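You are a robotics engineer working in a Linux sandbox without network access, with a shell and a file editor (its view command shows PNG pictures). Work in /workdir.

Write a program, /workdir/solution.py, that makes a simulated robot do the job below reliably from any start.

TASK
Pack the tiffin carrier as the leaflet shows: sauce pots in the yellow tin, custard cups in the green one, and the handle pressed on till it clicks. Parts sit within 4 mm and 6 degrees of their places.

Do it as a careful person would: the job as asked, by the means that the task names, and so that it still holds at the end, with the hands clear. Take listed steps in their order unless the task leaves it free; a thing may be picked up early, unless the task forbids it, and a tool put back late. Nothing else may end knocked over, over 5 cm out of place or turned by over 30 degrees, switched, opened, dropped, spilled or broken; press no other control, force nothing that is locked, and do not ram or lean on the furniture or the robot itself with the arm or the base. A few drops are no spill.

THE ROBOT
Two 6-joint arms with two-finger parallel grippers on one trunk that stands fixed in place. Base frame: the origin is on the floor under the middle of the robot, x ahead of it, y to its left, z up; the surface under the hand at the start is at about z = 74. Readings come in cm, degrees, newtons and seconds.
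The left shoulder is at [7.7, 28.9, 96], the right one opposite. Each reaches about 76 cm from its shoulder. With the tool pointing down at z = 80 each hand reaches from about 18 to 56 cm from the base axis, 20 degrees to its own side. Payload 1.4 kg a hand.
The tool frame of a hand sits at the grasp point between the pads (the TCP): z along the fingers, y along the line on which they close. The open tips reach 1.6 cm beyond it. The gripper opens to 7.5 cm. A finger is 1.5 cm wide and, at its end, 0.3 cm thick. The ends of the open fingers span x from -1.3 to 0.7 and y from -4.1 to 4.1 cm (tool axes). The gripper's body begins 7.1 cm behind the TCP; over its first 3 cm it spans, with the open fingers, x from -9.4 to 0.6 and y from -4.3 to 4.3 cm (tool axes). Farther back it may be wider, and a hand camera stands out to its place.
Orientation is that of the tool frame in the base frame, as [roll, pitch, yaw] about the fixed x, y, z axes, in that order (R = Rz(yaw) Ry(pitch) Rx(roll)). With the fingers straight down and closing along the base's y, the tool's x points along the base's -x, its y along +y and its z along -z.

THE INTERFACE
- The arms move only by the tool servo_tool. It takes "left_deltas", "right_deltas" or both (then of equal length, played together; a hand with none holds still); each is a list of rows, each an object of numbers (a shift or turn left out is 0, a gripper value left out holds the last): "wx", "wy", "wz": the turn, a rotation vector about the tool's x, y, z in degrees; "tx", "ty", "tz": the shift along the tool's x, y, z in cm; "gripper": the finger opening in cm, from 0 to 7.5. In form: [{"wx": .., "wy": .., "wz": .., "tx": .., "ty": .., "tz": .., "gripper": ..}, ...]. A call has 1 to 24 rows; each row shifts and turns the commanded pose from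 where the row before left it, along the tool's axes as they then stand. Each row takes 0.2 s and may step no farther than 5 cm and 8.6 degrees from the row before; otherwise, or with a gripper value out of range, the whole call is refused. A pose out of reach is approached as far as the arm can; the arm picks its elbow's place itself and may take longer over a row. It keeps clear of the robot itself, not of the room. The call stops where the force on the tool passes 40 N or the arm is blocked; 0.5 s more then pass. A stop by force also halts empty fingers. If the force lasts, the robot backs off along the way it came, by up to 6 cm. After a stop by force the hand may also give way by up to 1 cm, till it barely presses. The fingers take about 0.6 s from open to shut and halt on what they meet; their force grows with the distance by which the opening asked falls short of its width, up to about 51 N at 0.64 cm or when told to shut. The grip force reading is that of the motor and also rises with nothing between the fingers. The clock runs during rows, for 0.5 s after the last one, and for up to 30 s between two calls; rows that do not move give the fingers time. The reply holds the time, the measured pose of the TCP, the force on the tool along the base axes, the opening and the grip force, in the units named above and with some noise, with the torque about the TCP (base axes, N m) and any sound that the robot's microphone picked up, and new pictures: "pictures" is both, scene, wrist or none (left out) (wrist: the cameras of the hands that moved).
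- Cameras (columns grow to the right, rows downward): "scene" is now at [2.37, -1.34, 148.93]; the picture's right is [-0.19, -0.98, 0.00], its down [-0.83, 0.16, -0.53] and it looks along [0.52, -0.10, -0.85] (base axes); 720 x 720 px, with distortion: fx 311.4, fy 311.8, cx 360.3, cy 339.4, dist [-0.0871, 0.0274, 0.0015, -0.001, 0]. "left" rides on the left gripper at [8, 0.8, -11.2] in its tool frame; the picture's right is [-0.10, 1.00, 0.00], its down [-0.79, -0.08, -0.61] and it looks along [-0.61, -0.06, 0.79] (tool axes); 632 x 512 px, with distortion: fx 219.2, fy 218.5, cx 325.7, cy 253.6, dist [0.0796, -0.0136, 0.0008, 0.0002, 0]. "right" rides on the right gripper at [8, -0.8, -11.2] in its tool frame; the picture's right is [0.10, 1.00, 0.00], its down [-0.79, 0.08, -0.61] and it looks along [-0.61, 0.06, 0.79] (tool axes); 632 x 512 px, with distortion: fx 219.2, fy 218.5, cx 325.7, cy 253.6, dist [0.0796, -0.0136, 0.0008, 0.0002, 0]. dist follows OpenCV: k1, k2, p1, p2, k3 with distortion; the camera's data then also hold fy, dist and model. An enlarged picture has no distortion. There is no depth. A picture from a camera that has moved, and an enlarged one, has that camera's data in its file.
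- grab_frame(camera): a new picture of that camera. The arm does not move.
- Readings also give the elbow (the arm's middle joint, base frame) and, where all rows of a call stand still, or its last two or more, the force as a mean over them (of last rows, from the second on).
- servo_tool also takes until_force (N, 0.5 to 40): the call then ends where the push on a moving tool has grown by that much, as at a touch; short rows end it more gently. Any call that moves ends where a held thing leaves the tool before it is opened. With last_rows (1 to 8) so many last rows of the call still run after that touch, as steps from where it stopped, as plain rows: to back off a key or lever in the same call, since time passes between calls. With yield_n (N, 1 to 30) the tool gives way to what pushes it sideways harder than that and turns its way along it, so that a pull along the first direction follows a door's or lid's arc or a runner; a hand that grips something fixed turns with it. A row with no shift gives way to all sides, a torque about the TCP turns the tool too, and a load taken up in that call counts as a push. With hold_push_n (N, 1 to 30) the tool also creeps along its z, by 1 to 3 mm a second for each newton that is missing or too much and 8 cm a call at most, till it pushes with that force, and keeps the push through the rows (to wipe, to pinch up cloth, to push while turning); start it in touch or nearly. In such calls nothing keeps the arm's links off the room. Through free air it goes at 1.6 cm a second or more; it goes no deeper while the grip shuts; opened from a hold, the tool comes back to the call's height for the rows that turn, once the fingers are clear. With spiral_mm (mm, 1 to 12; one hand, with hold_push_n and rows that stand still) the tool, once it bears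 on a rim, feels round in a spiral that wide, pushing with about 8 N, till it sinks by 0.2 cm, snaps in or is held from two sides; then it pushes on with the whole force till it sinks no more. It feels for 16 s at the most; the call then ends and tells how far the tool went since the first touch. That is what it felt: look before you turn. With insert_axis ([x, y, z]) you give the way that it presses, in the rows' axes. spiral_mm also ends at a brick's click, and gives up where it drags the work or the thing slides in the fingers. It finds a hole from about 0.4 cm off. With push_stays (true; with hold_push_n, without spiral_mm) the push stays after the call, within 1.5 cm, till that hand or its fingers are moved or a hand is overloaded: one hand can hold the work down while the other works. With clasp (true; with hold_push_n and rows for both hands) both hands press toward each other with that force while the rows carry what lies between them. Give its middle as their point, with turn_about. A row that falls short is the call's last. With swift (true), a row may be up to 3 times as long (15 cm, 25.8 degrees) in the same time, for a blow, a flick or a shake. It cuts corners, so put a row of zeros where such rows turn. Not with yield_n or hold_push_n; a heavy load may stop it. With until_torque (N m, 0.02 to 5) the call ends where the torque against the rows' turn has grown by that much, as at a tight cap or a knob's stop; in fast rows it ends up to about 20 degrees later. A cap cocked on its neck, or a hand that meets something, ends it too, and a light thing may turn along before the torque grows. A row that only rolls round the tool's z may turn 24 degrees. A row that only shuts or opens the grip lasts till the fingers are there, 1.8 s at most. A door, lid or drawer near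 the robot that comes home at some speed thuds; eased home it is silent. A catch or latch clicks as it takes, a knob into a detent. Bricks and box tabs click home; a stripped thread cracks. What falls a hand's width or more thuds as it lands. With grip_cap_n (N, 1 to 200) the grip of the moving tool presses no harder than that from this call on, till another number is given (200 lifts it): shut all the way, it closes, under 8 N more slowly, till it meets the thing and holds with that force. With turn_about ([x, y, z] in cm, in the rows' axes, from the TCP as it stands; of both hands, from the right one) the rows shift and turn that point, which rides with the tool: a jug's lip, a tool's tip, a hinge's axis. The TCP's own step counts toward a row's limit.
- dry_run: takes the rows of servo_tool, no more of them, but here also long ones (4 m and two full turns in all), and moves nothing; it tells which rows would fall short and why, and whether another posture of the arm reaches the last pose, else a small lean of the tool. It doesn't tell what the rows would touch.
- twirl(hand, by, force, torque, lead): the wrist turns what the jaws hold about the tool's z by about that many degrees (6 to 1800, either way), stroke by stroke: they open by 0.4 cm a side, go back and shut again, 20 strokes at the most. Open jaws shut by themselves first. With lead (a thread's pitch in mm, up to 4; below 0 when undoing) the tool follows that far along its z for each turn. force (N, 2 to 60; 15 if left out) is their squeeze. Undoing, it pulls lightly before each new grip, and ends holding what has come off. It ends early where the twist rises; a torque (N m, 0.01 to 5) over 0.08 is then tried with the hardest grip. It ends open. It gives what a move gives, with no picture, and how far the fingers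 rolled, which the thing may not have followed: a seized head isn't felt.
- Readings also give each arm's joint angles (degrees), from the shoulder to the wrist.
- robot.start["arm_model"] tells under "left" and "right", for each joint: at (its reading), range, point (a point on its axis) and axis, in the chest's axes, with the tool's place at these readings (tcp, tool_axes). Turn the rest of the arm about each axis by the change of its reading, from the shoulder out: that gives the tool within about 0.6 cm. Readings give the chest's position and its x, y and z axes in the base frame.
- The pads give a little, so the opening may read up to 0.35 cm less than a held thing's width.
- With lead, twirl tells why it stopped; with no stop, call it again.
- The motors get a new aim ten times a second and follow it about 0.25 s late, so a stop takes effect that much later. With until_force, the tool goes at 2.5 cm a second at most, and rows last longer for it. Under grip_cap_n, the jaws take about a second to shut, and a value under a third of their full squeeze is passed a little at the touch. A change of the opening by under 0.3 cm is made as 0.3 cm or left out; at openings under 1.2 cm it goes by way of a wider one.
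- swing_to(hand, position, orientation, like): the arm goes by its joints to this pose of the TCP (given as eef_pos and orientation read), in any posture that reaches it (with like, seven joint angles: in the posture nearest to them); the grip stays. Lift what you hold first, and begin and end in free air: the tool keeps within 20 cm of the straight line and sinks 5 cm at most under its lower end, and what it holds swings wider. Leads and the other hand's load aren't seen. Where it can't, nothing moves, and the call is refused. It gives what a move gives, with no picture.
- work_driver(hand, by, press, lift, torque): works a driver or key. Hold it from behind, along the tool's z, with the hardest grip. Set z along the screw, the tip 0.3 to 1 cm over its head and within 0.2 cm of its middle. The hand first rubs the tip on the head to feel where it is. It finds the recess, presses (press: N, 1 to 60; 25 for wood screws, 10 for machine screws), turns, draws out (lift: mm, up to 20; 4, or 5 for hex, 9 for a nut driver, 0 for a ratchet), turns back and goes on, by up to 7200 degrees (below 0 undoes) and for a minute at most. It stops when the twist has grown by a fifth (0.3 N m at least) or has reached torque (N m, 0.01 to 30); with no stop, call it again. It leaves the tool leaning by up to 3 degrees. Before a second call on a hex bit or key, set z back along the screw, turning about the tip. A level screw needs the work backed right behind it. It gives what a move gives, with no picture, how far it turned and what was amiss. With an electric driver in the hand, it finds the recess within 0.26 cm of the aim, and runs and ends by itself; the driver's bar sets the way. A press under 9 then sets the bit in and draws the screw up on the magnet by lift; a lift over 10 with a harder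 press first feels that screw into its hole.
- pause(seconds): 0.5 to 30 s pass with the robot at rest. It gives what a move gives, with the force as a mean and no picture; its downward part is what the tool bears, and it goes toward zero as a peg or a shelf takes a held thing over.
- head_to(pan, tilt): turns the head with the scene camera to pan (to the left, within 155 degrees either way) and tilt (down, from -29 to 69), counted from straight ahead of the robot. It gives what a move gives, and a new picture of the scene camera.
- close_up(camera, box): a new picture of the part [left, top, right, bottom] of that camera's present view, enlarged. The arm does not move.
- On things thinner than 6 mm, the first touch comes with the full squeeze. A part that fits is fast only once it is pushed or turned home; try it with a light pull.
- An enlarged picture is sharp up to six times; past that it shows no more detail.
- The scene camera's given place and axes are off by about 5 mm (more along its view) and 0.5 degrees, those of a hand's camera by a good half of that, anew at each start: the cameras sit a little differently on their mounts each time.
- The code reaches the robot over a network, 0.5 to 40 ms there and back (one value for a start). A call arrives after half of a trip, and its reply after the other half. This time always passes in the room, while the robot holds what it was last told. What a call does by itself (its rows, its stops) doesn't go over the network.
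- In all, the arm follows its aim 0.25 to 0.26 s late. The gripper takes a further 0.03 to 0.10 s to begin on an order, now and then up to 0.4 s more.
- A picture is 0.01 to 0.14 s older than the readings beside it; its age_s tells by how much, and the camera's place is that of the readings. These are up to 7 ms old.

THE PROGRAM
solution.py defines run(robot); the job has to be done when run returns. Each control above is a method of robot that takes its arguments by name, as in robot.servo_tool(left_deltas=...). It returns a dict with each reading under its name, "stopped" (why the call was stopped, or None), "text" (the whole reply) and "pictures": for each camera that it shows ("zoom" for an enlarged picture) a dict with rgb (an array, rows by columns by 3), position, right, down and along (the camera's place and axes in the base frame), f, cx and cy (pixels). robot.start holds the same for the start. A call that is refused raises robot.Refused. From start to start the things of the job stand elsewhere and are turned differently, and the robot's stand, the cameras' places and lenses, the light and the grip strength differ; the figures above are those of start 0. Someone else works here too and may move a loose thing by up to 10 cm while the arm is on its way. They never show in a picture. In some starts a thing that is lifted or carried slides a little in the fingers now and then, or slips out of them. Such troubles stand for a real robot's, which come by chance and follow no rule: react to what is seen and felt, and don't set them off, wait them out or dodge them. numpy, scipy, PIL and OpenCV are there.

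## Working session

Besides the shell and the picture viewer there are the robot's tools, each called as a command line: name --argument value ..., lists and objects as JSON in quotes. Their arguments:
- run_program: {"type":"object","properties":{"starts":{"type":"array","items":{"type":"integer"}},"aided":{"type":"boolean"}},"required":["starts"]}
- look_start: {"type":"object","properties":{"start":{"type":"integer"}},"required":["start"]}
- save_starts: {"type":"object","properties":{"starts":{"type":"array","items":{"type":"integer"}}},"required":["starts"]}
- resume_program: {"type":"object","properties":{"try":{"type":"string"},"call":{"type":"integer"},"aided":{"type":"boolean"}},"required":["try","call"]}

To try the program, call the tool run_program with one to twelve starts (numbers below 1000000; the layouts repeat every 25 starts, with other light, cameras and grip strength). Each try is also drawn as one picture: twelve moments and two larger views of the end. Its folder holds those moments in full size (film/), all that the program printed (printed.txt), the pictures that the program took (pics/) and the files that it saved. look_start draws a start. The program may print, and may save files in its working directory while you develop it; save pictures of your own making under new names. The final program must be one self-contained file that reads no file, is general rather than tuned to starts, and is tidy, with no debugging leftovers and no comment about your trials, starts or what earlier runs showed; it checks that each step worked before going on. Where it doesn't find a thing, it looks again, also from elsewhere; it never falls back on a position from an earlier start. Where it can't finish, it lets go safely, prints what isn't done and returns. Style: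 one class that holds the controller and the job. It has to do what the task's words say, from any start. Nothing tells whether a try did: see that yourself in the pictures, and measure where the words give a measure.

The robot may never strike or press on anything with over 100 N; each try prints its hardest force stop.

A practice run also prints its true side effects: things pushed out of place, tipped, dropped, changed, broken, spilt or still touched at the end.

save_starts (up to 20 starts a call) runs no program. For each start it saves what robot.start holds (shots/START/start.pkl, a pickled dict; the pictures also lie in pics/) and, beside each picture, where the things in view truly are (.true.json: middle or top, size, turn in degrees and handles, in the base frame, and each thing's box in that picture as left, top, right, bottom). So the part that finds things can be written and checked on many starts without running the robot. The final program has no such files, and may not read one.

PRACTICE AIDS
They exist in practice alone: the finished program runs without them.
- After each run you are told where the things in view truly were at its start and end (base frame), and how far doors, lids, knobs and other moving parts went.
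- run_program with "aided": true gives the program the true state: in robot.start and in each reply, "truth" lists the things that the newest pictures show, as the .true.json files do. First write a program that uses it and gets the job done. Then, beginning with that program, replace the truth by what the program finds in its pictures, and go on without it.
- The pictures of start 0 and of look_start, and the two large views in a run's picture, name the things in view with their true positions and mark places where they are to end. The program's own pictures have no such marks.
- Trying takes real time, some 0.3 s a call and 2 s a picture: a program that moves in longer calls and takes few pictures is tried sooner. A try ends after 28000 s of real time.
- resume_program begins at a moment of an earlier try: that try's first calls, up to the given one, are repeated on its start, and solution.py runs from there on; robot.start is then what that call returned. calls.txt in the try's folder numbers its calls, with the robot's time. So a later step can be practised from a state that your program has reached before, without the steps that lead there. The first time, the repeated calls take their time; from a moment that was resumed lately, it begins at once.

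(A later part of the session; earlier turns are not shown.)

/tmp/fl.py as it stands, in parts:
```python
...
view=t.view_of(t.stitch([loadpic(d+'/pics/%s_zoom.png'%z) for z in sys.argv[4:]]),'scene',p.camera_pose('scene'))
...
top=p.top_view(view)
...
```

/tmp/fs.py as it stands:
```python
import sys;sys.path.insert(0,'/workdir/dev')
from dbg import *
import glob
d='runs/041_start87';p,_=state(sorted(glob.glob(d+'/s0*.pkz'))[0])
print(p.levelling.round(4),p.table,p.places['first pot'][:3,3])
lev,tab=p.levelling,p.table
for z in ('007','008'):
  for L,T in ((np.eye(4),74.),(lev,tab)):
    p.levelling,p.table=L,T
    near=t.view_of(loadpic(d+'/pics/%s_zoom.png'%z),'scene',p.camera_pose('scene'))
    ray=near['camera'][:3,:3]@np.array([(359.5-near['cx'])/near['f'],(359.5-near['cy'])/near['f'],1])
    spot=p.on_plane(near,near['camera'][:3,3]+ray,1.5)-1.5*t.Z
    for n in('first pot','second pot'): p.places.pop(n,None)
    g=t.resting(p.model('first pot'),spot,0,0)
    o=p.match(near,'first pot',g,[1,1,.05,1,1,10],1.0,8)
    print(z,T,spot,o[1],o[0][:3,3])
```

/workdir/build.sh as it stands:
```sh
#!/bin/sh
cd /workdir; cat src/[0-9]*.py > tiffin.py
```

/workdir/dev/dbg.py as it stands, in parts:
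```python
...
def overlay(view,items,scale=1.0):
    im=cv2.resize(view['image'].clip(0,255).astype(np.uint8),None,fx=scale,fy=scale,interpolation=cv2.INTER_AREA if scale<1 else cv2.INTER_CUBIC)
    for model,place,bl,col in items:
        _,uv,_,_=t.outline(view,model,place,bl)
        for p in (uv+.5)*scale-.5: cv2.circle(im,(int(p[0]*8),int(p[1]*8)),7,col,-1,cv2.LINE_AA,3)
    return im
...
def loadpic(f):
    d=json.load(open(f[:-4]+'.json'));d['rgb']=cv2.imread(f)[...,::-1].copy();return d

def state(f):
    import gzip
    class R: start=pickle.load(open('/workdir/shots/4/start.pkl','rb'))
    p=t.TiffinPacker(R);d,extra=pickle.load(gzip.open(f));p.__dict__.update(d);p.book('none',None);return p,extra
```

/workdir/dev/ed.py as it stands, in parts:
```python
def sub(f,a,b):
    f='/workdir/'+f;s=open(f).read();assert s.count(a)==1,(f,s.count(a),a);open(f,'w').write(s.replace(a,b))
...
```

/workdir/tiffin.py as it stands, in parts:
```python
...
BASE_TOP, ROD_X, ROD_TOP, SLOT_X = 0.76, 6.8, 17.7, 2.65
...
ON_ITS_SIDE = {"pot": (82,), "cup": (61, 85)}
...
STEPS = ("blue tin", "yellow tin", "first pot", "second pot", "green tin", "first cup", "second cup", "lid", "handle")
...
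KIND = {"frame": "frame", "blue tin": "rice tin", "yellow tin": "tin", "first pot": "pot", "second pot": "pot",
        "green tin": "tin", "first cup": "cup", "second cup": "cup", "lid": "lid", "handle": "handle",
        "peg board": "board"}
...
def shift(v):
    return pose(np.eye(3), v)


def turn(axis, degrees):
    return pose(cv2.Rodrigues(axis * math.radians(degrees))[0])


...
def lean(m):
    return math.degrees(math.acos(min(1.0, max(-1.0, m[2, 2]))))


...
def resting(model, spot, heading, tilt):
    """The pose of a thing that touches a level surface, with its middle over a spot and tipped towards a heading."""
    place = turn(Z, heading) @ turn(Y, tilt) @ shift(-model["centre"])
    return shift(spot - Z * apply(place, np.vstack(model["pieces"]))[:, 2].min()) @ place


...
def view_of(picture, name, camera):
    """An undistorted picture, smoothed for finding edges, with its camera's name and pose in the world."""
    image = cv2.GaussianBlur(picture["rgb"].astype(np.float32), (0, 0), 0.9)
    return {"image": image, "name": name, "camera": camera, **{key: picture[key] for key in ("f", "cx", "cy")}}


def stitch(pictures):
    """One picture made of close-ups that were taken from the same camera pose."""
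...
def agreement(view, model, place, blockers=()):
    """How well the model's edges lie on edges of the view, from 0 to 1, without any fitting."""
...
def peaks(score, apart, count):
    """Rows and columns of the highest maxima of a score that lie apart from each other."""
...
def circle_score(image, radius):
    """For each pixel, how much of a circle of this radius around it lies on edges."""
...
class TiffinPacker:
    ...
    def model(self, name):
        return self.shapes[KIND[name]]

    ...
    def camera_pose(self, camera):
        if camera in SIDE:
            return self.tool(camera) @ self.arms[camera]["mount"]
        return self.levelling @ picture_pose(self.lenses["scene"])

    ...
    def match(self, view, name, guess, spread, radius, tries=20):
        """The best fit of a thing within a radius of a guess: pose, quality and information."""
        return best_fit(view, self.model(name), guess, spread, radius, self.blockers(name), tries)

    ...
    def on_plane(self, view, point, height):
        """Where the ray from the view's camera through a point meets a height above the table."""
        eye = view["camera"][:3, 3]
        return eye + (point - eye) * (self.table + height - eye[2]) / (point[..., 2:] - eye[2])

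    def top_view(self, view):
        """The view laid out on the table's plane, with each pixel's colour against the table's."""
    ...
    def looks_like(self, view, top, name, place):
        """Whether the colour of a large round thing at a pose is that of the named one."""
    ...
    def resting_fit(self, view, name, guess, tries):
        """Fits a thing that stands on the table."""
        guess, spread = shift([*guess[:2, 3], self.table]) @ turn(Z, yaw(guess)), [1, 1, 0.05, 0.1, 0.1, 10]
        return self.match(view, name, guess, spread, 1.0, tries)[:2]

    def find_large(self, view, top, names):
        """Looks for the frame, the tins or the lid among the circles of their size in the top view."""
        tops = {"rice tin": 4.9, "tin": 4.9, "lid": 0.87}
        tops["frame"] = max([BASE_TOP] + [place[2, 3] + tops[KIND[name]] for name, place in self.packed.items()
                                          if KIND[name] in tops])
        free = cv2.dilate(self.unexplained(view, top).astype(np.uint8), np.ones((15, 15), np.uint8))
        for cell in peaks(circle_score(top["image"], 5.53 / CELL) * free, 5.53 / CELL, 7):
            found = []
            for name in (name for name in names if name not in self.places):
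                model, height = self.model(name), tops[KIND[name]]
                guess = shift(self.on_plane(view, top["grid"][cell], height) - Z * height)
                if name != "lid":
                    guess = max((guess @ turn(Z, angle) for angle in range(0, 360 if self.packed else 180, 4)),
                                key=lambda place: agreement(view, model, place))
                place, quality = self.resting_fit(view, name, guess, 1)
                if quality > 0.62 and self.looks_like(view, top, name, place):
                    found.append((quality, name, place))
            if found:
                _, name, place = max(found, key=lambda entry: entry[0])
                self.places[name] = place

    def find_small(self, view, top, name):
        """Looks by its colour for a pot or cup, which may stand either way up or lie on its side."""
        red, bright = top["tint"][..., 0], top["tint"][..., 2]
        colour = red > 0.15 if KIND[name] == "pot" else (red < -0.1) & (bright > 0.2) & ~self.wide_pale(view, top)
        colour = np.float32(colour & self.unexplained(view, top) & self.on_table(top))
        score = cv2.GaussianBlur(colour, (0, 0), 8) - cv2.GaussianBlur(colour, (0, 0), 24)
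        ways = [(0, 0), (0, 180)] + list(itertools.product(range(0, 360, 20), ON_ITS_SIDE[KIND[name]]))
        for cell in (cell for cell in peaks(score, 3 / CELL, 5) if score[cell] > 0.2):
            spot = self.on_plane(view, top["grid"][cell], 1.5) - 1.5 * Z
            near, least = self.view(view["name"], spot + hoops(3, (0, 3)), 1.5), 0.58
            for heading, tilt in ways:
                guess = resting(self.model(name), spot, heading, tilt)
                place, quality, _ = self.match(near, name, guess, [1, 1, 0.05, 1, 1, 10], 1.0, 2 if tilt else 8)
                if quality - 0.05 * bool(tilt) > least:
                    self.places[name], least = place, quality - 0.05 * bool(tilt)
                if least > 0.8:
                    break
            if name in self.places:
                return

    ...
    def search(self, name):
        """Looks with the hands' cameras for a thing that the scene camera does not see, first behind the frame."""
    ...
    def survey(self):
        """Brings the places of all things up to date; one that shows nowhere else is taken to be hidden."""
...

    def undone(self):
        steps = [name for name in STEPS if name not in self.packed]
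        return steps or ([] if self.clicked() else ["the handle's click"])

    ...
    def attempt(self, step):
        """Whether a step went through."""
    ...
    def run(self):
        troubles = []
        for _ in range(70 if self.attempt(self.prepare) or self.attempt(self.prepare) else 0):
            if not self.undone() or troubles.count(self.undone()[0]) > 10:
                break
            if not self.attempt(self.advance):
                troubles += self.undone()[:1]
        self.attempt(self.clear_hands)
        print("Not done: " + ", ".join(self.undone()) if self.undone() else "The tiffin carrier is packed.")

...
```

```bash
cd /workdir; ls shots; ls runs | tail -30; cat dev/dbg.py; python3 /tmp/fs.py; ls runs/042_start104/*.pkz | head -20
```

```text
0
1
10
11
12
2
3
4
5
6
7
8
9
035_start30
035_start79
035_start81
036_start79
038_start53
038_start57
038_start58
038_start59
038_start60
038_start61
039_start58
040_start50
041_start51
041_start52
041_start55
041_start78
041_start82
041_start83
041_start84
041_start85
041_start86
041_start87
042_start103
042_start104
042_start106
042_start75
042_start76
042_start77
042_start80
042_start9
import sys,pickle,time; sys.path.insert(0,'/workdir'); sys.path.insert(0,'/workdir/dev')
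import tiffin as t, numpy as np, cv2
from vis import sheet
np.set_printoptions(precision=2,suppress=True,linewidth=200)
TRUE={'frame':'carrier frame','first pot':'sauce pot','second pot':'sauce pot','first cup':'custard cup','second cup':'custard cup','lid':'cream lid','handle':'carrier handle'}
def overlay(view,items,scale=1.0):
    im=cv2.resize(view['image'].clip(0,255).astype(np.uint8),None,fx=scale,fy=scale,interpolation=cv2.INTER_AREA if scale<1 else cv2.INTER_CUBIC)
    for model,place,bl,col in items:
        _,uv,_,_=t.outline(view,model,place,bl)
        for p in (uv+.5)*scale-.5: cv2.circle(im,(int(p[0]*8),int(p[1]*8)),7,col,-1,cv2.LINE_AA,3)
    return im
def versus(p,name,place,truth):
    c=t.apply(place,p.model(name)['centre']);g=[x for x in truth if x['name']==TRUE.get(name,name)]
    if not g: return '%s %s -'%(name,c.round(1))
    g=min(g,key=lambda x:np.linalg.norm(c-x['centre']))
    return '%s %s'%(name,(c-g['centre']).round(1))+(' %.0f'%((t.yaw(place)-g['yaw']+90)%180-90) if len(p.model(name)['turns'])==2 else '')
import json
def loadpic(f):
    d=json.load(open(f[:-4]+'.json'));d['rgb']=cv2.imread(f)[...,::-1].copy();return d

def state(f):
    import gzip
    class R: start=pickle.load(open('/workdir/shots/4/start.pkl','rb'))
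    p=t.TiffinPacker(R);d,extra=pickle.load(gzip.open(f));p.__dict__.update(d);p.book('none',None);return p,extra
[[ 1.    0.    0.   -0.14]
 [ 0.    1.   -0.01  0.87]
 [-0.    0.01  1.    0.01]
 [ 0.    0.    0.    1.  ]] 73.41476518793712 [55.98 14.5  73.41]
007 74.0 [56.33 14.34 74.  ] 0.5757575757575758 [55.59 13.94 74.  ]
007 73.41476518793712 [56.72 14.9  73.41] 0.826530612244898 [55.98 14.5  73.41]
008 74.0 [63.95 34.13 74.  ] 0.5392156862745098 [62.96 33.25 74.  ]
008 73.41476518793712 [64.5  34.91 73.41] 0.7941176470588235 [63.54 34.03 73.41]
runs/042_start104/m007.pkz
runs/042_start104/m017.pkz
runs/042_start104/m061.pkz
runs/042_start104/m062.pkz
runs/042_start104/m063.pkz
runs/042_start104/m064.pkz
runs/042_start104/m065.pkz
runs/042_start104/m066.pkz
runs/042_start104/m067.pkz
runs/042_start104/m068.pkz
runs/042_start104/m069.pkz
runs/042_start104/m070.pkz
runs/042_start104/m071.pkz
runs/042_start104/m072.pkz
runs/042_start104/m073.pkz
runs/042_start104/m074.pkz
runs/042_start104/m075.pkz
runs/042_start104/m076.pkz
runs/042_start104/m077.pkz
runs/042_start104/m078.pkz
```

```bash
cd /workdir; cat > /tmp/fs2.py <<'E'
import sys;sys.path.insert(0,'/workdir/dev')
from dbg import *
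import glob
d='runs/041_start87';p,_=state(sorted(glob.glob(d+'/s0*.pkz'))[0])
lev,tab=p.levelling,p.table;ims=[]
for z in ('007','008'):
  for L,T in ((np.eye(4),74.),(lev,tab)):
    p.levelling,p.table=L,T
    near=t.view_of(loadpic(d+'/pics/%s_zoom.png'%z),'scene',p.camera_pose('scene'))
    ray=near['camera'][:3,:3]@np.array([(359.5-near['cx'])/near['f'],(359.5-near['cy'])/near['f'],1])
    spot=p.on_plane(near,near['camera'][:3,3]+ray,1.5)-1.5*t.Z
    for n in('first pot','second pot'): p.places.pop(n,None)
    g=t.resting(p.model('first pot'),spot,0,0)
    o=p.match(near,'first pot',g,[1,1,.05,1,1,10],1.0,8)
    print(z,T,spot,o[1],o[0][:3,3],t.lean(o[0]),[round(p.match(near,'first pot',g,[1,1,.05,1,1,10],1.0,n)[1],2) for n in (0,1,2,4,12,20)])
    ims.append(overlay(near,[(p.model('first pot'),o[0],[],(0,255,255))])[200:520,200:520])
cv2.imwrite('/tmp/m.png',cv2.resize(np.vstack([np.hstack(ims[:2]),np.hstack(ims[2:])]),None,fx=1.5,fy=1.5)[...,::-1])
E
python3 /tmp/fs2.py
```

```text
007 74.0 [56.33 14.34 74.  ] 0.5757575757575758 [55.59 13.94 74.  ] 1.4996523612583392 [np.float64(0.28), np.float64(0.56), np.float64(0.56), np.float64(0.56), np.float64(0.73), np.float64(0.73)]
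007 73.41476518793712 [56.72 14.9  73.41] 0.826530612244898 [55.98 14.5  73.41] 0.3847314759534285 [np.float64(0.3), np.float64(0.83), np.float64(0.83), np.float64(0.83), np.float64(0.83), np.float64(0.83)]
008 74.0 [63.95 34.13 74.  ] 0.5392156862745098 [62.96 33.25 74.  ] 1.1664820210733742 [np.float64(0.18), np.float64(0.52), np.float64(0.52), np.float64(0.52), np.float64(0.55), np.float64(0.55)]
008 73.41476518793712 [64.5  34.91 73.41] 0.7941176470588235 [63.54 34.03 73.41] 0.4441448785789698 [np.float64(0.19), np.float64(0.79), np.float64(0.79), np.float64(0.79), np.float64(0.79), np.float64(0.79)]
```

View /tmp/m.png

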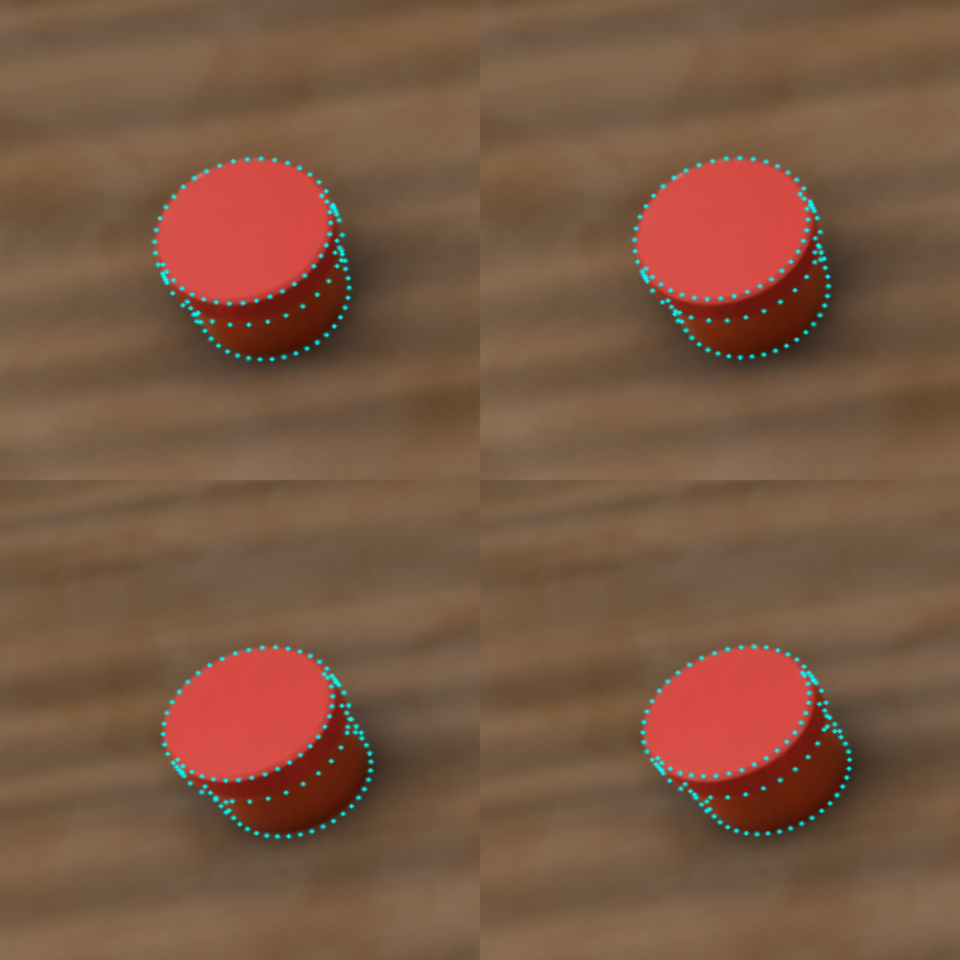

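```bash
cd /workdir; cat > /tmp/fs3.py <<'E'
import sys;sys.path.insert(0,'/workdir/dev')
from dbg import *
import glob
d='runs/041_start87';p,_=state(sorted(glob.glob(d+'/s0*.pkz'))[0])
lev,tab=p.levelling,p.table;ims=[]
rng=np.random.default_rng(1)
for z in ('007','008'):
  for L,T in ((np.eye(4),74.),(lev,tab)):
    p.levelling,p.table=L,T
    near=t.view_of(loadpic(d+'/pics/%s_zoom.png'%z),'scene',p.camera_pose('scene'))
    ray=near['camera'][:3,:3]@np.array([(359.5-near['cx'])/near['f'],(359.5-near['cy'])/near['f'],1])
    spot=p.on_plane(near,near['camera'][:3,3]+ray,1.5)-1.5*t.Z
    for n in('first pot','second pot'): p.places.pop(n,None)
    G=[t.resting(p.model('first pot'),spot+np.r_[rng.normal(0,.15,2),0],0,0) for _ in range(8)]
    for sp,n in (([1,1,.05,1,1,10],8),([1,1,.05,1,1,10],20),([1,1,.05,.2,.2,10],8),([1,1,.05,.2,.2,10],20)):
        print(z,T,sp[3],n,np.array([p.match(near,'first pot',g,sp,1.0,n)[1] for g in G]))
E
python3 /tmp/fs3.py; grep -h "SMALL" runs/04[12]*/log.txt | grep -o "[a-z]* \(pot\|cup\).*stance \[[^]]*\]" | sed 's/\[ *[-0-9. ]*\]//' | awk '{print $2,$4,$9,$10,$11}' | sort -k3 | head -30
```

```text
007 74.0 1 8 [0.59 0.58 0.58 0.56 0.58 0.59 0.82 0.59]
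007 74.0 1 20 [0.73 0.68 0.73 0.81 0.73 0.72 0.82 0.82]
007 74.0 0.2 8 [0.83 0.8  0.83 0.83 0.83 0.83 0.81 0.83]
007 74.0 0.2 20 [0.83 0.8  0.83 0.83 0.83 0.83 0.81 0.83]
007 73.41476518793712 1 8 [0.83 0.83 0.83 0.83 0.83 0.83 0.83 0.83]
007 73.41476518793712 1 20 [0.83 0.83 0.83 0.83 0.83 0.83 0.83 0.83]
007 73.41476518793712 0.2 8 [0.83 0.82 0.82 0.83 0.82 0.82 0.83 0.83]
007 73.41476518793712 0.2 20 [0.83 0.82 0.82 0.83 0.82 0.82 0.83 0.83]
008 74.0 1 8 [0.53 0.53 0.54 0.53 0.53 0.53 0.53 0.53]
008 74.0 1 20 [0.55 0.54 0.54 0.55 0.54 0.54 0.54 0.54]
008 74.0 0.2 8 [0.68 0.67 0.67 0.69 0.66 0.67 0.67 0.67]
008 74.0 0.2 20 [0.76 0.76 0.72 0.76 0.7  0.73 0.76 0.73]
008 73.41476518793712 1 8 [0.79 0.79 0.79 0.79 0.79 0.8  0.79 0.79]
008 73.41476518793712 1 20 [0.79 0.79 0.79 0.79 0.79 0.8  0.79 0.79]
008 73.41476518793712 0.2 8 [0.8  0.79 0.79 0.79 0.8  0.8  0.8  0.79]
008 73.41476518793712 0.2 20 [0.8  0.79 0.79 0.79 0.8  0.8  0.8  0.79]
pot 82 [0.23, 0.65, 0.23]
pot 179 [0.5, 0.29, 0.73]
pot 1 [0.62, 0.52, 0.37]
pot 0 [0.68, 0.41, 0.37]
pot 0 [0.69, 0.39, 0.37]
pot 1 [0.71, 0.43, 0.33]
pot 0 [0.71, 0.49, 0.35]
pot 0 [0.72, 0.46, 0.39]
pot 0 [0.73, 0.48, 0.38]
pot 2 [0.74, 0.43, 0.33]
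pot 0 [0.75, 0.39, 0.4]
pot 0 [0.75, 0.43, 0.39]
cup 1 [0.75, 0.52, 0.34]
cup 0 [0.76, 0.39, 0.44]
cup 0 [0.76, 0.39, 0.45]
cup 0 [0.76, 0.51, 0.42]
pot 0 [0.77, 0.34, 0.35]
pot 0 [0.77, 0.39, 0.34]
pot 0 [0.77, 0.39, 0.45]
pot 0 [0.77, 0.47, 0.44]
cup 0 [0.77, 0.51, 0.44]
cup 0 [0.77, 0.58, 0.5]
cup 0 [0.77, 0.59, 0.47]
cup 0 [0.77, 0.69, 0.47]
cup 0 [0.77, 0.7, 0.45]
cup 0 [0.78, 0.51, 0.47]
pot 0 [0.79, 0.34, 0.33]
pot 0 [0.79, 0.36, 0.34]
pot 1 [0.79, 0.38, 0.37]
pot 0 [0.79, 0.4, 0.42]
```

```bash
cd /workdir; cp -r src src_bak042; cat dev/ed.py; cat > /tmp/e1.py <<'E'
import sys;sys.path.insert(0,'/workdir/dev')
from ed import *
sub(V,'''        """Looks for the frame, the tins or the lid among the circles of their size in the top view."""
        tops = {"rice tin": 4.9, "tin": 4.9, "lid": 0.87}
''','''        """Looks for the frame, the tins or the lid; a circle of their size in the top view may be a rim or a base."""
        tops = {"rice tin": 4.9, "tin": 4.9, "lid": 0.87}
''')
sub(V,'''            for name in (name for name in names if name not in self.places):
                model, height = self.model(name), tops[KIND[name]]
                guess = shift(self.on_plane(view, top["grid"][cell], height) - Z * height)
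                if name != "lid":
                    guess = max((guess @ turn(Z, angle) for angle in range(0, 360 if self.packed else 180, 4)),
                                key=lambda place: agreement(view, model, place))
                place, quality = self.resting_fit(view, name, guess, 1)
''','''            for name, height in [(name, height) for name in names if name not in self.places
                                 for height in {tops[KIND[name]], BASE_TOP}]:
                guess = shift(self.on_plane(view, top["grid"][cell], height) - Z * height)
                if name != "lid":
                    guess = max((guess @ turn(Z, angle) for angle in range(0, 360 if self.packed else 180, 4)),
                                key=lambda place: agreement(view, self.model(name), place))
                place, quality = self.resting_fit(view, name, guess, 2)
''')
sub(V,'''        ways = [(0, 0), (0, 180)] + list(itertools.product(range(0, 360, 20), ON_ITS_SIDE[KIND[name]]))
''','''        ways = [(0, 0, 0.2), (0, 0, 1), (0, 180, 1), *itertools.product(range(0, 360, 20), ON_ITS_SIDE[KIND[name]], [1])]
''')
sub(V,'''            for heading, tilt in ways:
                guess = resting(self.model(name), spot, heading, tilt)
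                place, quality, _ = self.match(near, name, guess, [1, 1, 0.05, 1, 1, 10], 1.0, 2 if tilt else 8)
''','''            for heading, tilt, slack in ways:
                guess, spread = resting(self.model(name), spot, heading, tilt), [1, 1, 0.05, slack, slack, 10]
                place, quality, _ = self.match(near, name, guess, spread, 1.0, 2 if tilt else 12)
''')
sub(J,'''    def undone(self):''','''    def explore(self):
        """Looks for every part before anything is moved, so that the arms know what to keep clear of."""
        self.survey()
        for name in ("frame", *STEPS):
            if name not in self.places:
                self.search(name)

    def undone(self):''')
sub(J,'''        troubles = []
        for _ in range(70 if self.attempt(self.prepare) or self.attempt(self.prepare) else 0):
''','''        troubles, ready = [], self.attempt(self.prepare) or self.attempt(self.prepare)
        if ready:
            self.attempt(self.explore)
        for _ in range(70 if ready else 0):
''')
E
python3 /tmp/e1.py; ./build.sh; awk 'length>120' tiffin.py; cat /tmp/fl.py | head -5; ls runs/042_start104/s*.pkz | head; ls runs/042_start104/pics | head -30
```

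```text
def sub(f,a,b):
    f='/workdir/'+f;s=open(f).read();assert s.count(a)==1,(f,s.count(a),a);open(f,'w').write(s.replace(a,b))
def between(f,a,b,new):
    f='/workdir/'+f;s=open(f).read();i=s.index(a);j=s.index(b,i) if b else len(s);open(f,'w').write(s[:i]+new+s[j:])
G,S,MA,M,V,P,J=['src/%s.py'%n for n in('1_geometry','2_shapes','3_matching','4_motion','5_seeing','6_planning','7_job')]
        ways = [(0, 0, 0.2), (0, 0, 1), (0, 180, 1), *itertools.product(range(0, 360, 20), ON_ITS_SIDE[KIND[name]], [1])]
import sys;sys.path.insert(0,'/workdir/dev')
from dbg import *
import glob
d=sys.argv[1];p,_=state(d+'/'+sys.argv[2]);name=sys.argv[3]
view=t.view_of(t.stitch([loadpic(d+'/pics/%s_zoom.png'%z) for z in sys.argv[4:]]),'scene',p.camera_pose('scene'))
runs/042_start104/s021_frame.pkz
runs/042_start104/s048_blue_tin.pkz
runs/042_start104/s106_search.pkz
runs/042_start104/s135_trouble.pkz
runs/042_start104/s140_search.pkz
runs/042_start104/s169_trouble.pkz
runs/042_start104/s174_search.pkz
runs/042_start104/s203_trouble.pkz
runs/042_start104/s208_search.pkz
runs/042_start104/s227_yellow_tin.pkz
000_left.json
000_left.png
000_right.json
000_right.png
000_scene.json
000_scene.png
001_scene.json
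001_scene.png
005_zoom.json
005_zoom.png
006_zoom.json
006_zoom.png
007_zoom.json
007_zoom.png
008_zoom.json
008_zoom.png
009_zoom.json
009_zoom.png
010_zoom.json
010_zoom.png
011_zoom.json
011_zoom.png
012_zoom.json
012_zoom.png
013_zoom.json
013_zoom.png
014_zoom.json
014_zoom.png
015_zoom.json
015_zoom.png
```

```bash
cd /workdir; cat > /tmp/e1.py <<'E'
import sys;sys.path.insert(0,'/workdir/dev')
from ed import *
sub(V,'''        ways = [(0, 0, 0.2), (0, 0, 1), (0, 180, 1), *itertools.product(range(0, 360, 20), ON_ITS_SIDE[KIND[name]], [1])]
''','''        ways = [(0, 0, 0.2), (0, 0, 1), (0, 180, 1)]
        ways += itertools.product(range(0, 360, 20), ON_ITS_SIDE[KIND[name]], [1])
''')
E
python3 /tmp/e1.py; ./build.sh; awk 'length>120' tiffin.py
cat > /tmp/fl2.py <<'E'
import sys;sys.path.insert(0,'/workdir/dev')
from dbg import *
import glob
for d in sys.argv[1:]:
    p,_=state(sorted(glob.glob(d+'/s0*.pkz'))[0]);old=dict(p.places)
    p.levelling,p.table=np.eye(4),74.
    p.places={};p.backdrop=np.zeros((0,3));p.edges={"near": 30.0, "right": -62.0, "left": 45.0}
    zs=sorted(glob.glob(d+'/pics/*_zoom.png'))[:2]
    view=t.view_of(t.stitch([loadpic(z) for z in zs]),'scene',p.camera_pose('scene'))
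    t0=time.time();top=p.top_view(view);p.find_large(view,top,['frame',*t.TINS,'lid'])
    print(d,'%.1fs'%(time.time()-t0),[(n,round(float(np.linalg.norm((p.places[n]-old[n])[:2,3])),1) if n in old else 'new') if n in p.places else (n,'MISSING') for n in ('frame',*t.TINS,'lid')],flush=True)
E
python3 /tmp/fl2.py runs/038_start61 runs/042_* runs/041_*
```

```text
runs/038_start61 2.7s [('frame', 0.7), ('blue tin', 'MISSING'), ('yellow tin', 1.0), ('green tin', 0.4), ('lid', 0.8)]
runs/042_start103 2.3s [('frame', 0.5), ('blue tin', 0.4), ('yellow tin', 0.5), ('green tin', 0.5), ('lid', 0.5)]
runs/042_start104 2.4s [('frame', 0.2), ('blue tin', 0.2), ('yellow tin', 'new'), ('green tin', 0.2), ('lid', 0.2)]
runs/042_start106 2.5s [('frame', 0.3), ('blue tin', 0.2), ('yellow tin', 0.3), ('green tin', 0.2), ('lid', 0.3)]
runs/042_start75 2.1s [('frame', 0.4), ('blue tin', 0.3), ('yellow tin', 0.4), ('green tin', 0.3), ('lid', 0.5)]
runs/042_start76 2.4s [('frame', 0.1), ('blue tin', 0.1), ('yellow tin', 0.1), ('green tin', 0.1), ('lid', 0.1)]
runs/042_start77 2.3s [('frame', 1.0), ('blue tin', 1.1), ('yellow tin', 1.2), ('green tin', 0.8), ('lid', 0.9)]
runs/042_start80 2.3s [('frame', 0.7), ('blue tin', 0.9), ('yellow tin', 0.9), ('green tin', 0.6), ('lid', 0.7)]
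runs/042_start9 2.3s [('frame', 0.6), ('blue tin', 0.5), ('yellow tin', 0.7), ('green tin', 0.5), ('lid', 0.7)]
runs/041_start51 2.4s [('frame', 0.4), ('blue tin', 0.3), ('yellow tin', 0.3), ('green tin', 0.4), ('lid', 0.5)]
runs/041_start52 2.1s [('frame', 0.2), ('blue tin', 0.2), ('yellow tin', 0.2), ('green tin', 0.3), ('lid', 0.2)]
runs/041_start55 2.2s [('frame', 0.7), ('blue tin', 0.8), ('yellow tin', 0.9), ('green tin', 0.5), ('lid', 0.7)]
runs/041_start78 2.3s [('frame', 0.3), ('blue tin', 0.2), ('yellow tin', 0.2), ('green tin', 0.4), ('lid', 0.3)]
runs/041_start82 2.4s [('frame', 0.2), ('blue tin', 0.2), ('yellow tin', 0.2), ('green tin', 0.2), ('lid', 0.3)]
runs/041_start83 2.4s [('frame', 1.0), ('blue tin', 0.8), ('yellow tin', 1.1), ('green tin', 1.2), ('lid', 1.3)]
runs/041_start84 2.3s [('frame', 0.2), ('blue tin', 0.1), ('yellow tin', 0.1), ('green tin', 0.4), ('lid', 0.3)]
runs/041_start85 2.4s [('frame', 1.0), ('blue tin', 0.9), ('yellow tin', 1.2), ('green tin', 0.8), ('lid', 1.2)]
runs/041_start86 2.4s [('frame', 0.3), ('blue tin', 0.5), ('yellow tin', 0.5), ('green tin', 0.2), ('lid', 0.3)]
runs/041_start87 2.1s [('frame', 0.4), ('blue tin', 0.8), ('yellow tin', 0.6), ('green tin', 0.3), ('lid', 0.4)]
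```

```bash
cd /workdir; cat > /tmp/fl3.py <<'E'
import sys;sys.path.insert(0,'/workdir/dev')
from dbg import *
import glob
d=sys.argv[1];name=sys.argv[2]
p,_=state(sorted(glob.glob(d+'/s0*.pkz'))[0]);old=dict(p.places);print({k:v[:3,3] for k,v in old.items()})
p.levelling,p.table=np.eye(4),74.
p.places={};p.backdrop=np.zeros((0,3));p.edges={"near": 30.0, "right": -62.0, "left": 45.0}
zs=sorted(glob.glob(d+'/pics/*_zoom.png'))[:2]
view=t.view_of(t.stitch([loadpic(z) for z in zs]),'scene',p.camera_pose('scene'))
top=p.top_view(view)
sc=t.circle_score(top['image'],5.53/t.CELL);model=p.model(name);items=[]
for cell in t.peaks(sc,5.53/t.CELL,9):
  for h in (4.9,.76):
    g=t.shift(p.on_plane(view,top['grid'][cell],h)-t.Z*h)
    A=[t.agreement(view,model,g@t.turn(t.Z,a)) for a in range(0,180,4)];a=4*int(np.argmax(A))
    g=g@t.turn(t.Z,a);pl,q=p.resting_fit(view,name,g,2)
    print(g[:3,3],'score %.1f'%sc[cell],'angle',a,'agree %.2f'%max(A),'q %.2f'%q,pl[:3,3],p.looks_like(view,top,name,pl),'q8 %.2f'%p.resting_fit(view,name,g,8)[1])
    if q>.45: items.append((model,pl,[],(255,0,255)))
cv2.imwrite('/tmp/m.png',overlay(view,items)[...,::-1])
E
python3 /tmp/fl3.py runs/038_start61 "blue tin"
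```

```text
{'lid': array([ 57.1 , -18.8 ,  75.11]), 'frame': array([36.49,  1.15, 75.1 ]), 'yellow tin': array([54.89, 15.14, 75.1 ]), 'green tin': array([ 32.87, -19.45,  75.1 ]), 'blue tin': array([36.49, 23.59, 75.1 ]), 'first pot': array([25.43, 39.58, 75.1 ]), 'second pot': array([41.34, 41.53, 75.1 ]), 'first cup': array([ 28.86, -43.21,  75.07]), 'second cup': array([ 48.37, -41.47,  75.07]), 'handle': array([55.49, -0.3 , 76.28]), 'peg board': array([ 51.82, -31.19,  75.1 ])}
[35.15  1.26 74.  ] score 28.9 angle 168 agree 0.45 q 0.59 [35.17  1.3  74.  ] False q8 0.59
[37.09  1.42 74.  ] score 28.9 angle 168 agree 0.25 q 0.57 [35.17  1.29 74.  ] False q8 0.59
[ 54.78 -17.81  74.  ] score 28.4 angle 124 agree 0.40 q 0.34 [ 54.65 -17.81  74.  ] False q8 0.36
[ 57.88 -18.77  74.  ] score 28.4 angle 140 agree 0.17 q 0.21 [ 57.88 -18.82  74.  ] False q8 0.21
[55.76 15.56 74.  ] score 25.9 angle 68 agree 0.64 q 0.82 [55.72 15.62 74.02] False q8 0.82
[58.92 16.57 74.  ] score 25.9 angle 8 agree 0.26 q 0.33 [58.65 16.37 74.  ] False q8 0.37
[ 33.33 -19.49  74.  ] score 25.7 angle 80 agree 0.62 q 0.82 [ 33.3  -19.5   74.02] False q8 0.82
[ 35.16 -20.55  74.  ] score 25.7 angle 60 agree 0.24 q 0.31 [ 35.19 -20.35  74.  ] True q8 0.35
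[37.11 24.11 74.  ] score 23.3 angle 4 agree 0.57 q 0.62 [37.14 24.27 74.01] True q8 0.62
[39.17 25.62 74.  ] score 23.3 angle 176 agree 0.24 q 0.35 [37.57 24.81 74.  ] True q8 0.61
[70.06 15.84 74.  ] score 16.0 angle 156 agree 0.24 q 0.28 [70.17 16.01 74.  ] True q8 0.28
[74.06 16.86 74.  ] score 16.0 angle 28 agree 0.23 q 0.26 [74.16 17.1  74.  ] True q8 0.34
[60.25 18.22 74.  ] score 14.8 angle 28 agree 0.22 q 0.28 [60.62 18.16 74.  ] False q8 0.29
[63.67 19.39 74.  ] score 14.8 angle 44 agree 0.14 q 0.20 [62.86 19.53 74.  ] False q8 0.22
[43.28 -4.77 74.  ] score 13.6 angle 4 agree 0.16 q 0.21 [43.45 -4.85 74.  ] False q8 0.21
[45.71 -4.96 74.  ] score 13.6 angle 128 agree 0.14 q 0.23 [45.95 -4.96 74.  ] False q8 0.25
[70.76 -7.29 74.  ] score 13.3 angle 120 agree 0.16 q 0.20 [69.92 -6.36 74.  ] False q8 0.23
[74.81 -7.64 74.  ] score 13.3 angle 48 agree 0.19 q 0.27 [76.48 -6.73 74.  ] True q8 0.27
```

View /tmp/m.png

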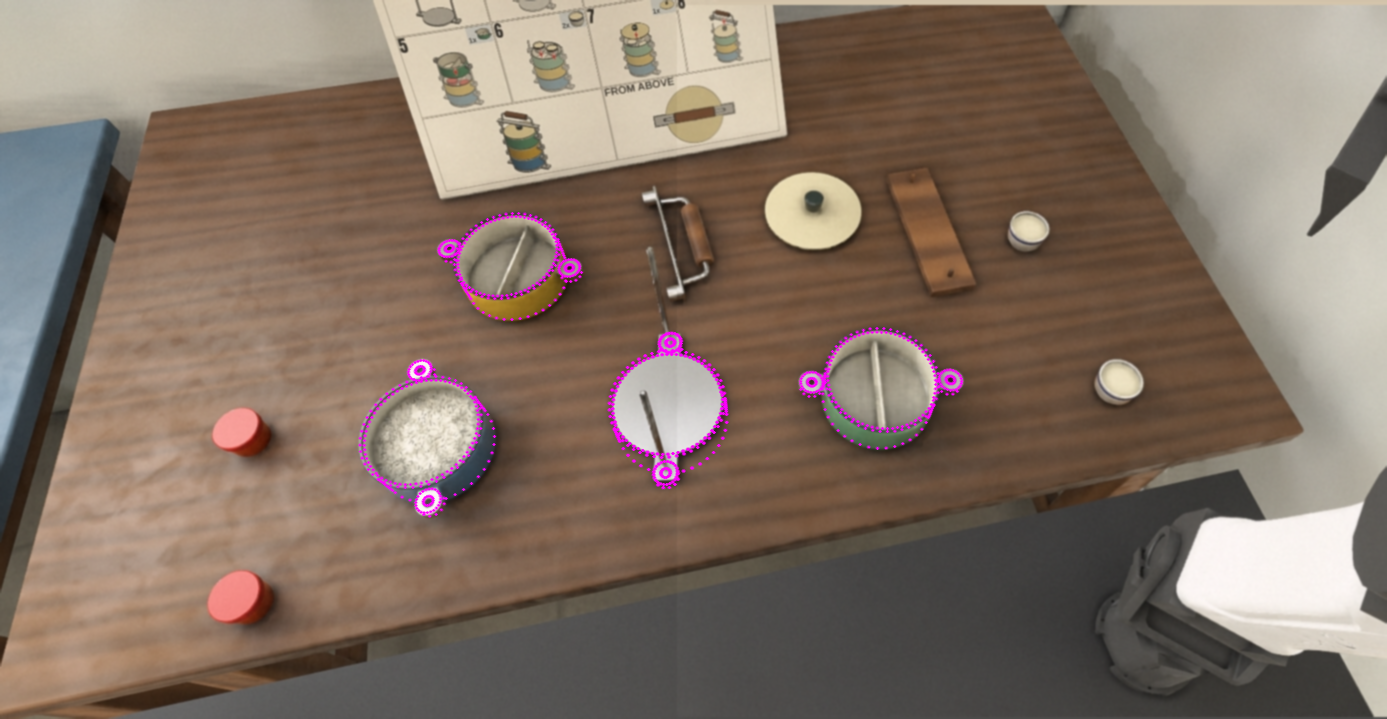

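```bash
cd /workdir; cat > /tmp/fl4.py <<'E'
import sys;sys.path.insert(0,'/workdir/dev')
from dbg import *
import glob
for d in sys.argv[1:]:
    try: p,_=state(sorted(glob.glob(d+'/s0*.pkz'))[0])
    except Exception as e: continue
    if not hasattr(p,'edges'): continue
    zs=sorted(glob.glob(d+'/pics/*_zoom.png'))[:2]
    view=t.view_of(t.stitch([loadpic(z) for z in zs]),'scene',p.camera_pose('scene'))
    print(d,[round(float(p.resting_fit(view,n,p.places[n],2)[1]),2) if n in p.places else None for n in ('frame',*t.TINS,'lid')],flush=True)
E
python3 /tmp/fl4.py runs/038_* runs/042_* runs/041_*
```

```text
runs/038_start53 [0.86, 0.83, 0.92, 0.9, 0.94]
runs/038_start57 [0.93, 0.88, 0.88, 0.82, 0.94]
runs/038_start58 [0.89, 0.86, 0.92, 0.85, 0.93]
runs/038_start59 [0.91, 0.78, 0.95, 0.91, 0.94]
runs/038_start60 [0.93, 0.81, 0.94, 0.9, 0.93]
runs/038_start61 [0.93, 0.75, 0.92, 0.86, 0.94]
runs/042_start103 [0.9, 0.85, 0.91, 0.89, 0.93]
runs/042_start104 [0.87, 0.83, None, 0.9, 0.95]
runs/042_start106 [0.94, 0.87, 0.84, 0.87, 0.97]
runs/042_start75 [0.87, 0.87, 0.93, 0.77, 0.93]
runs/042_start76 [0.9, 0.75, 0.91, 0.82, 0.93]
runs/042_start77 [0.87, 0.81, 0.91, 0.86, 0.93]
runs/042_start80 [0.86, 0.9, 0.9, 0.91, 0.93]
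runs/042_start9 [0.91, 0.8, 0.93, 0.9, 0.94]
runs/041_start51 [0.92, 0.81, 0.93, 0.89, 0.92]
runs/041_start52 [0.87, 0.8, 0.9, 0.85, 0.95]
runs/041_start55 [0.91, 0.83, 0.9, 0.9, 0.96]
runs/041_start78 [0.88, 0.89, 0.94, 0.9, 0.94]
runs/041_start82 [0.84, 0.9, 0.88, 0.82, 0.94]
runs/041_start83 [0.93, 0.83, 0.92, 0.9, 0.93]
runs/041_start84 [0.89, 0.85, 0.94, 0.9, 0.92]
runs/041_start85 [0.95, 0.75, 0.95, 0.9, 0.95]
runs/041_start86 [0.94, 0.79, 0.94, 0.88, 0.94]
runs/041_start87 [0.94, 0.91, 0.87, 0.93, 0.96]
```

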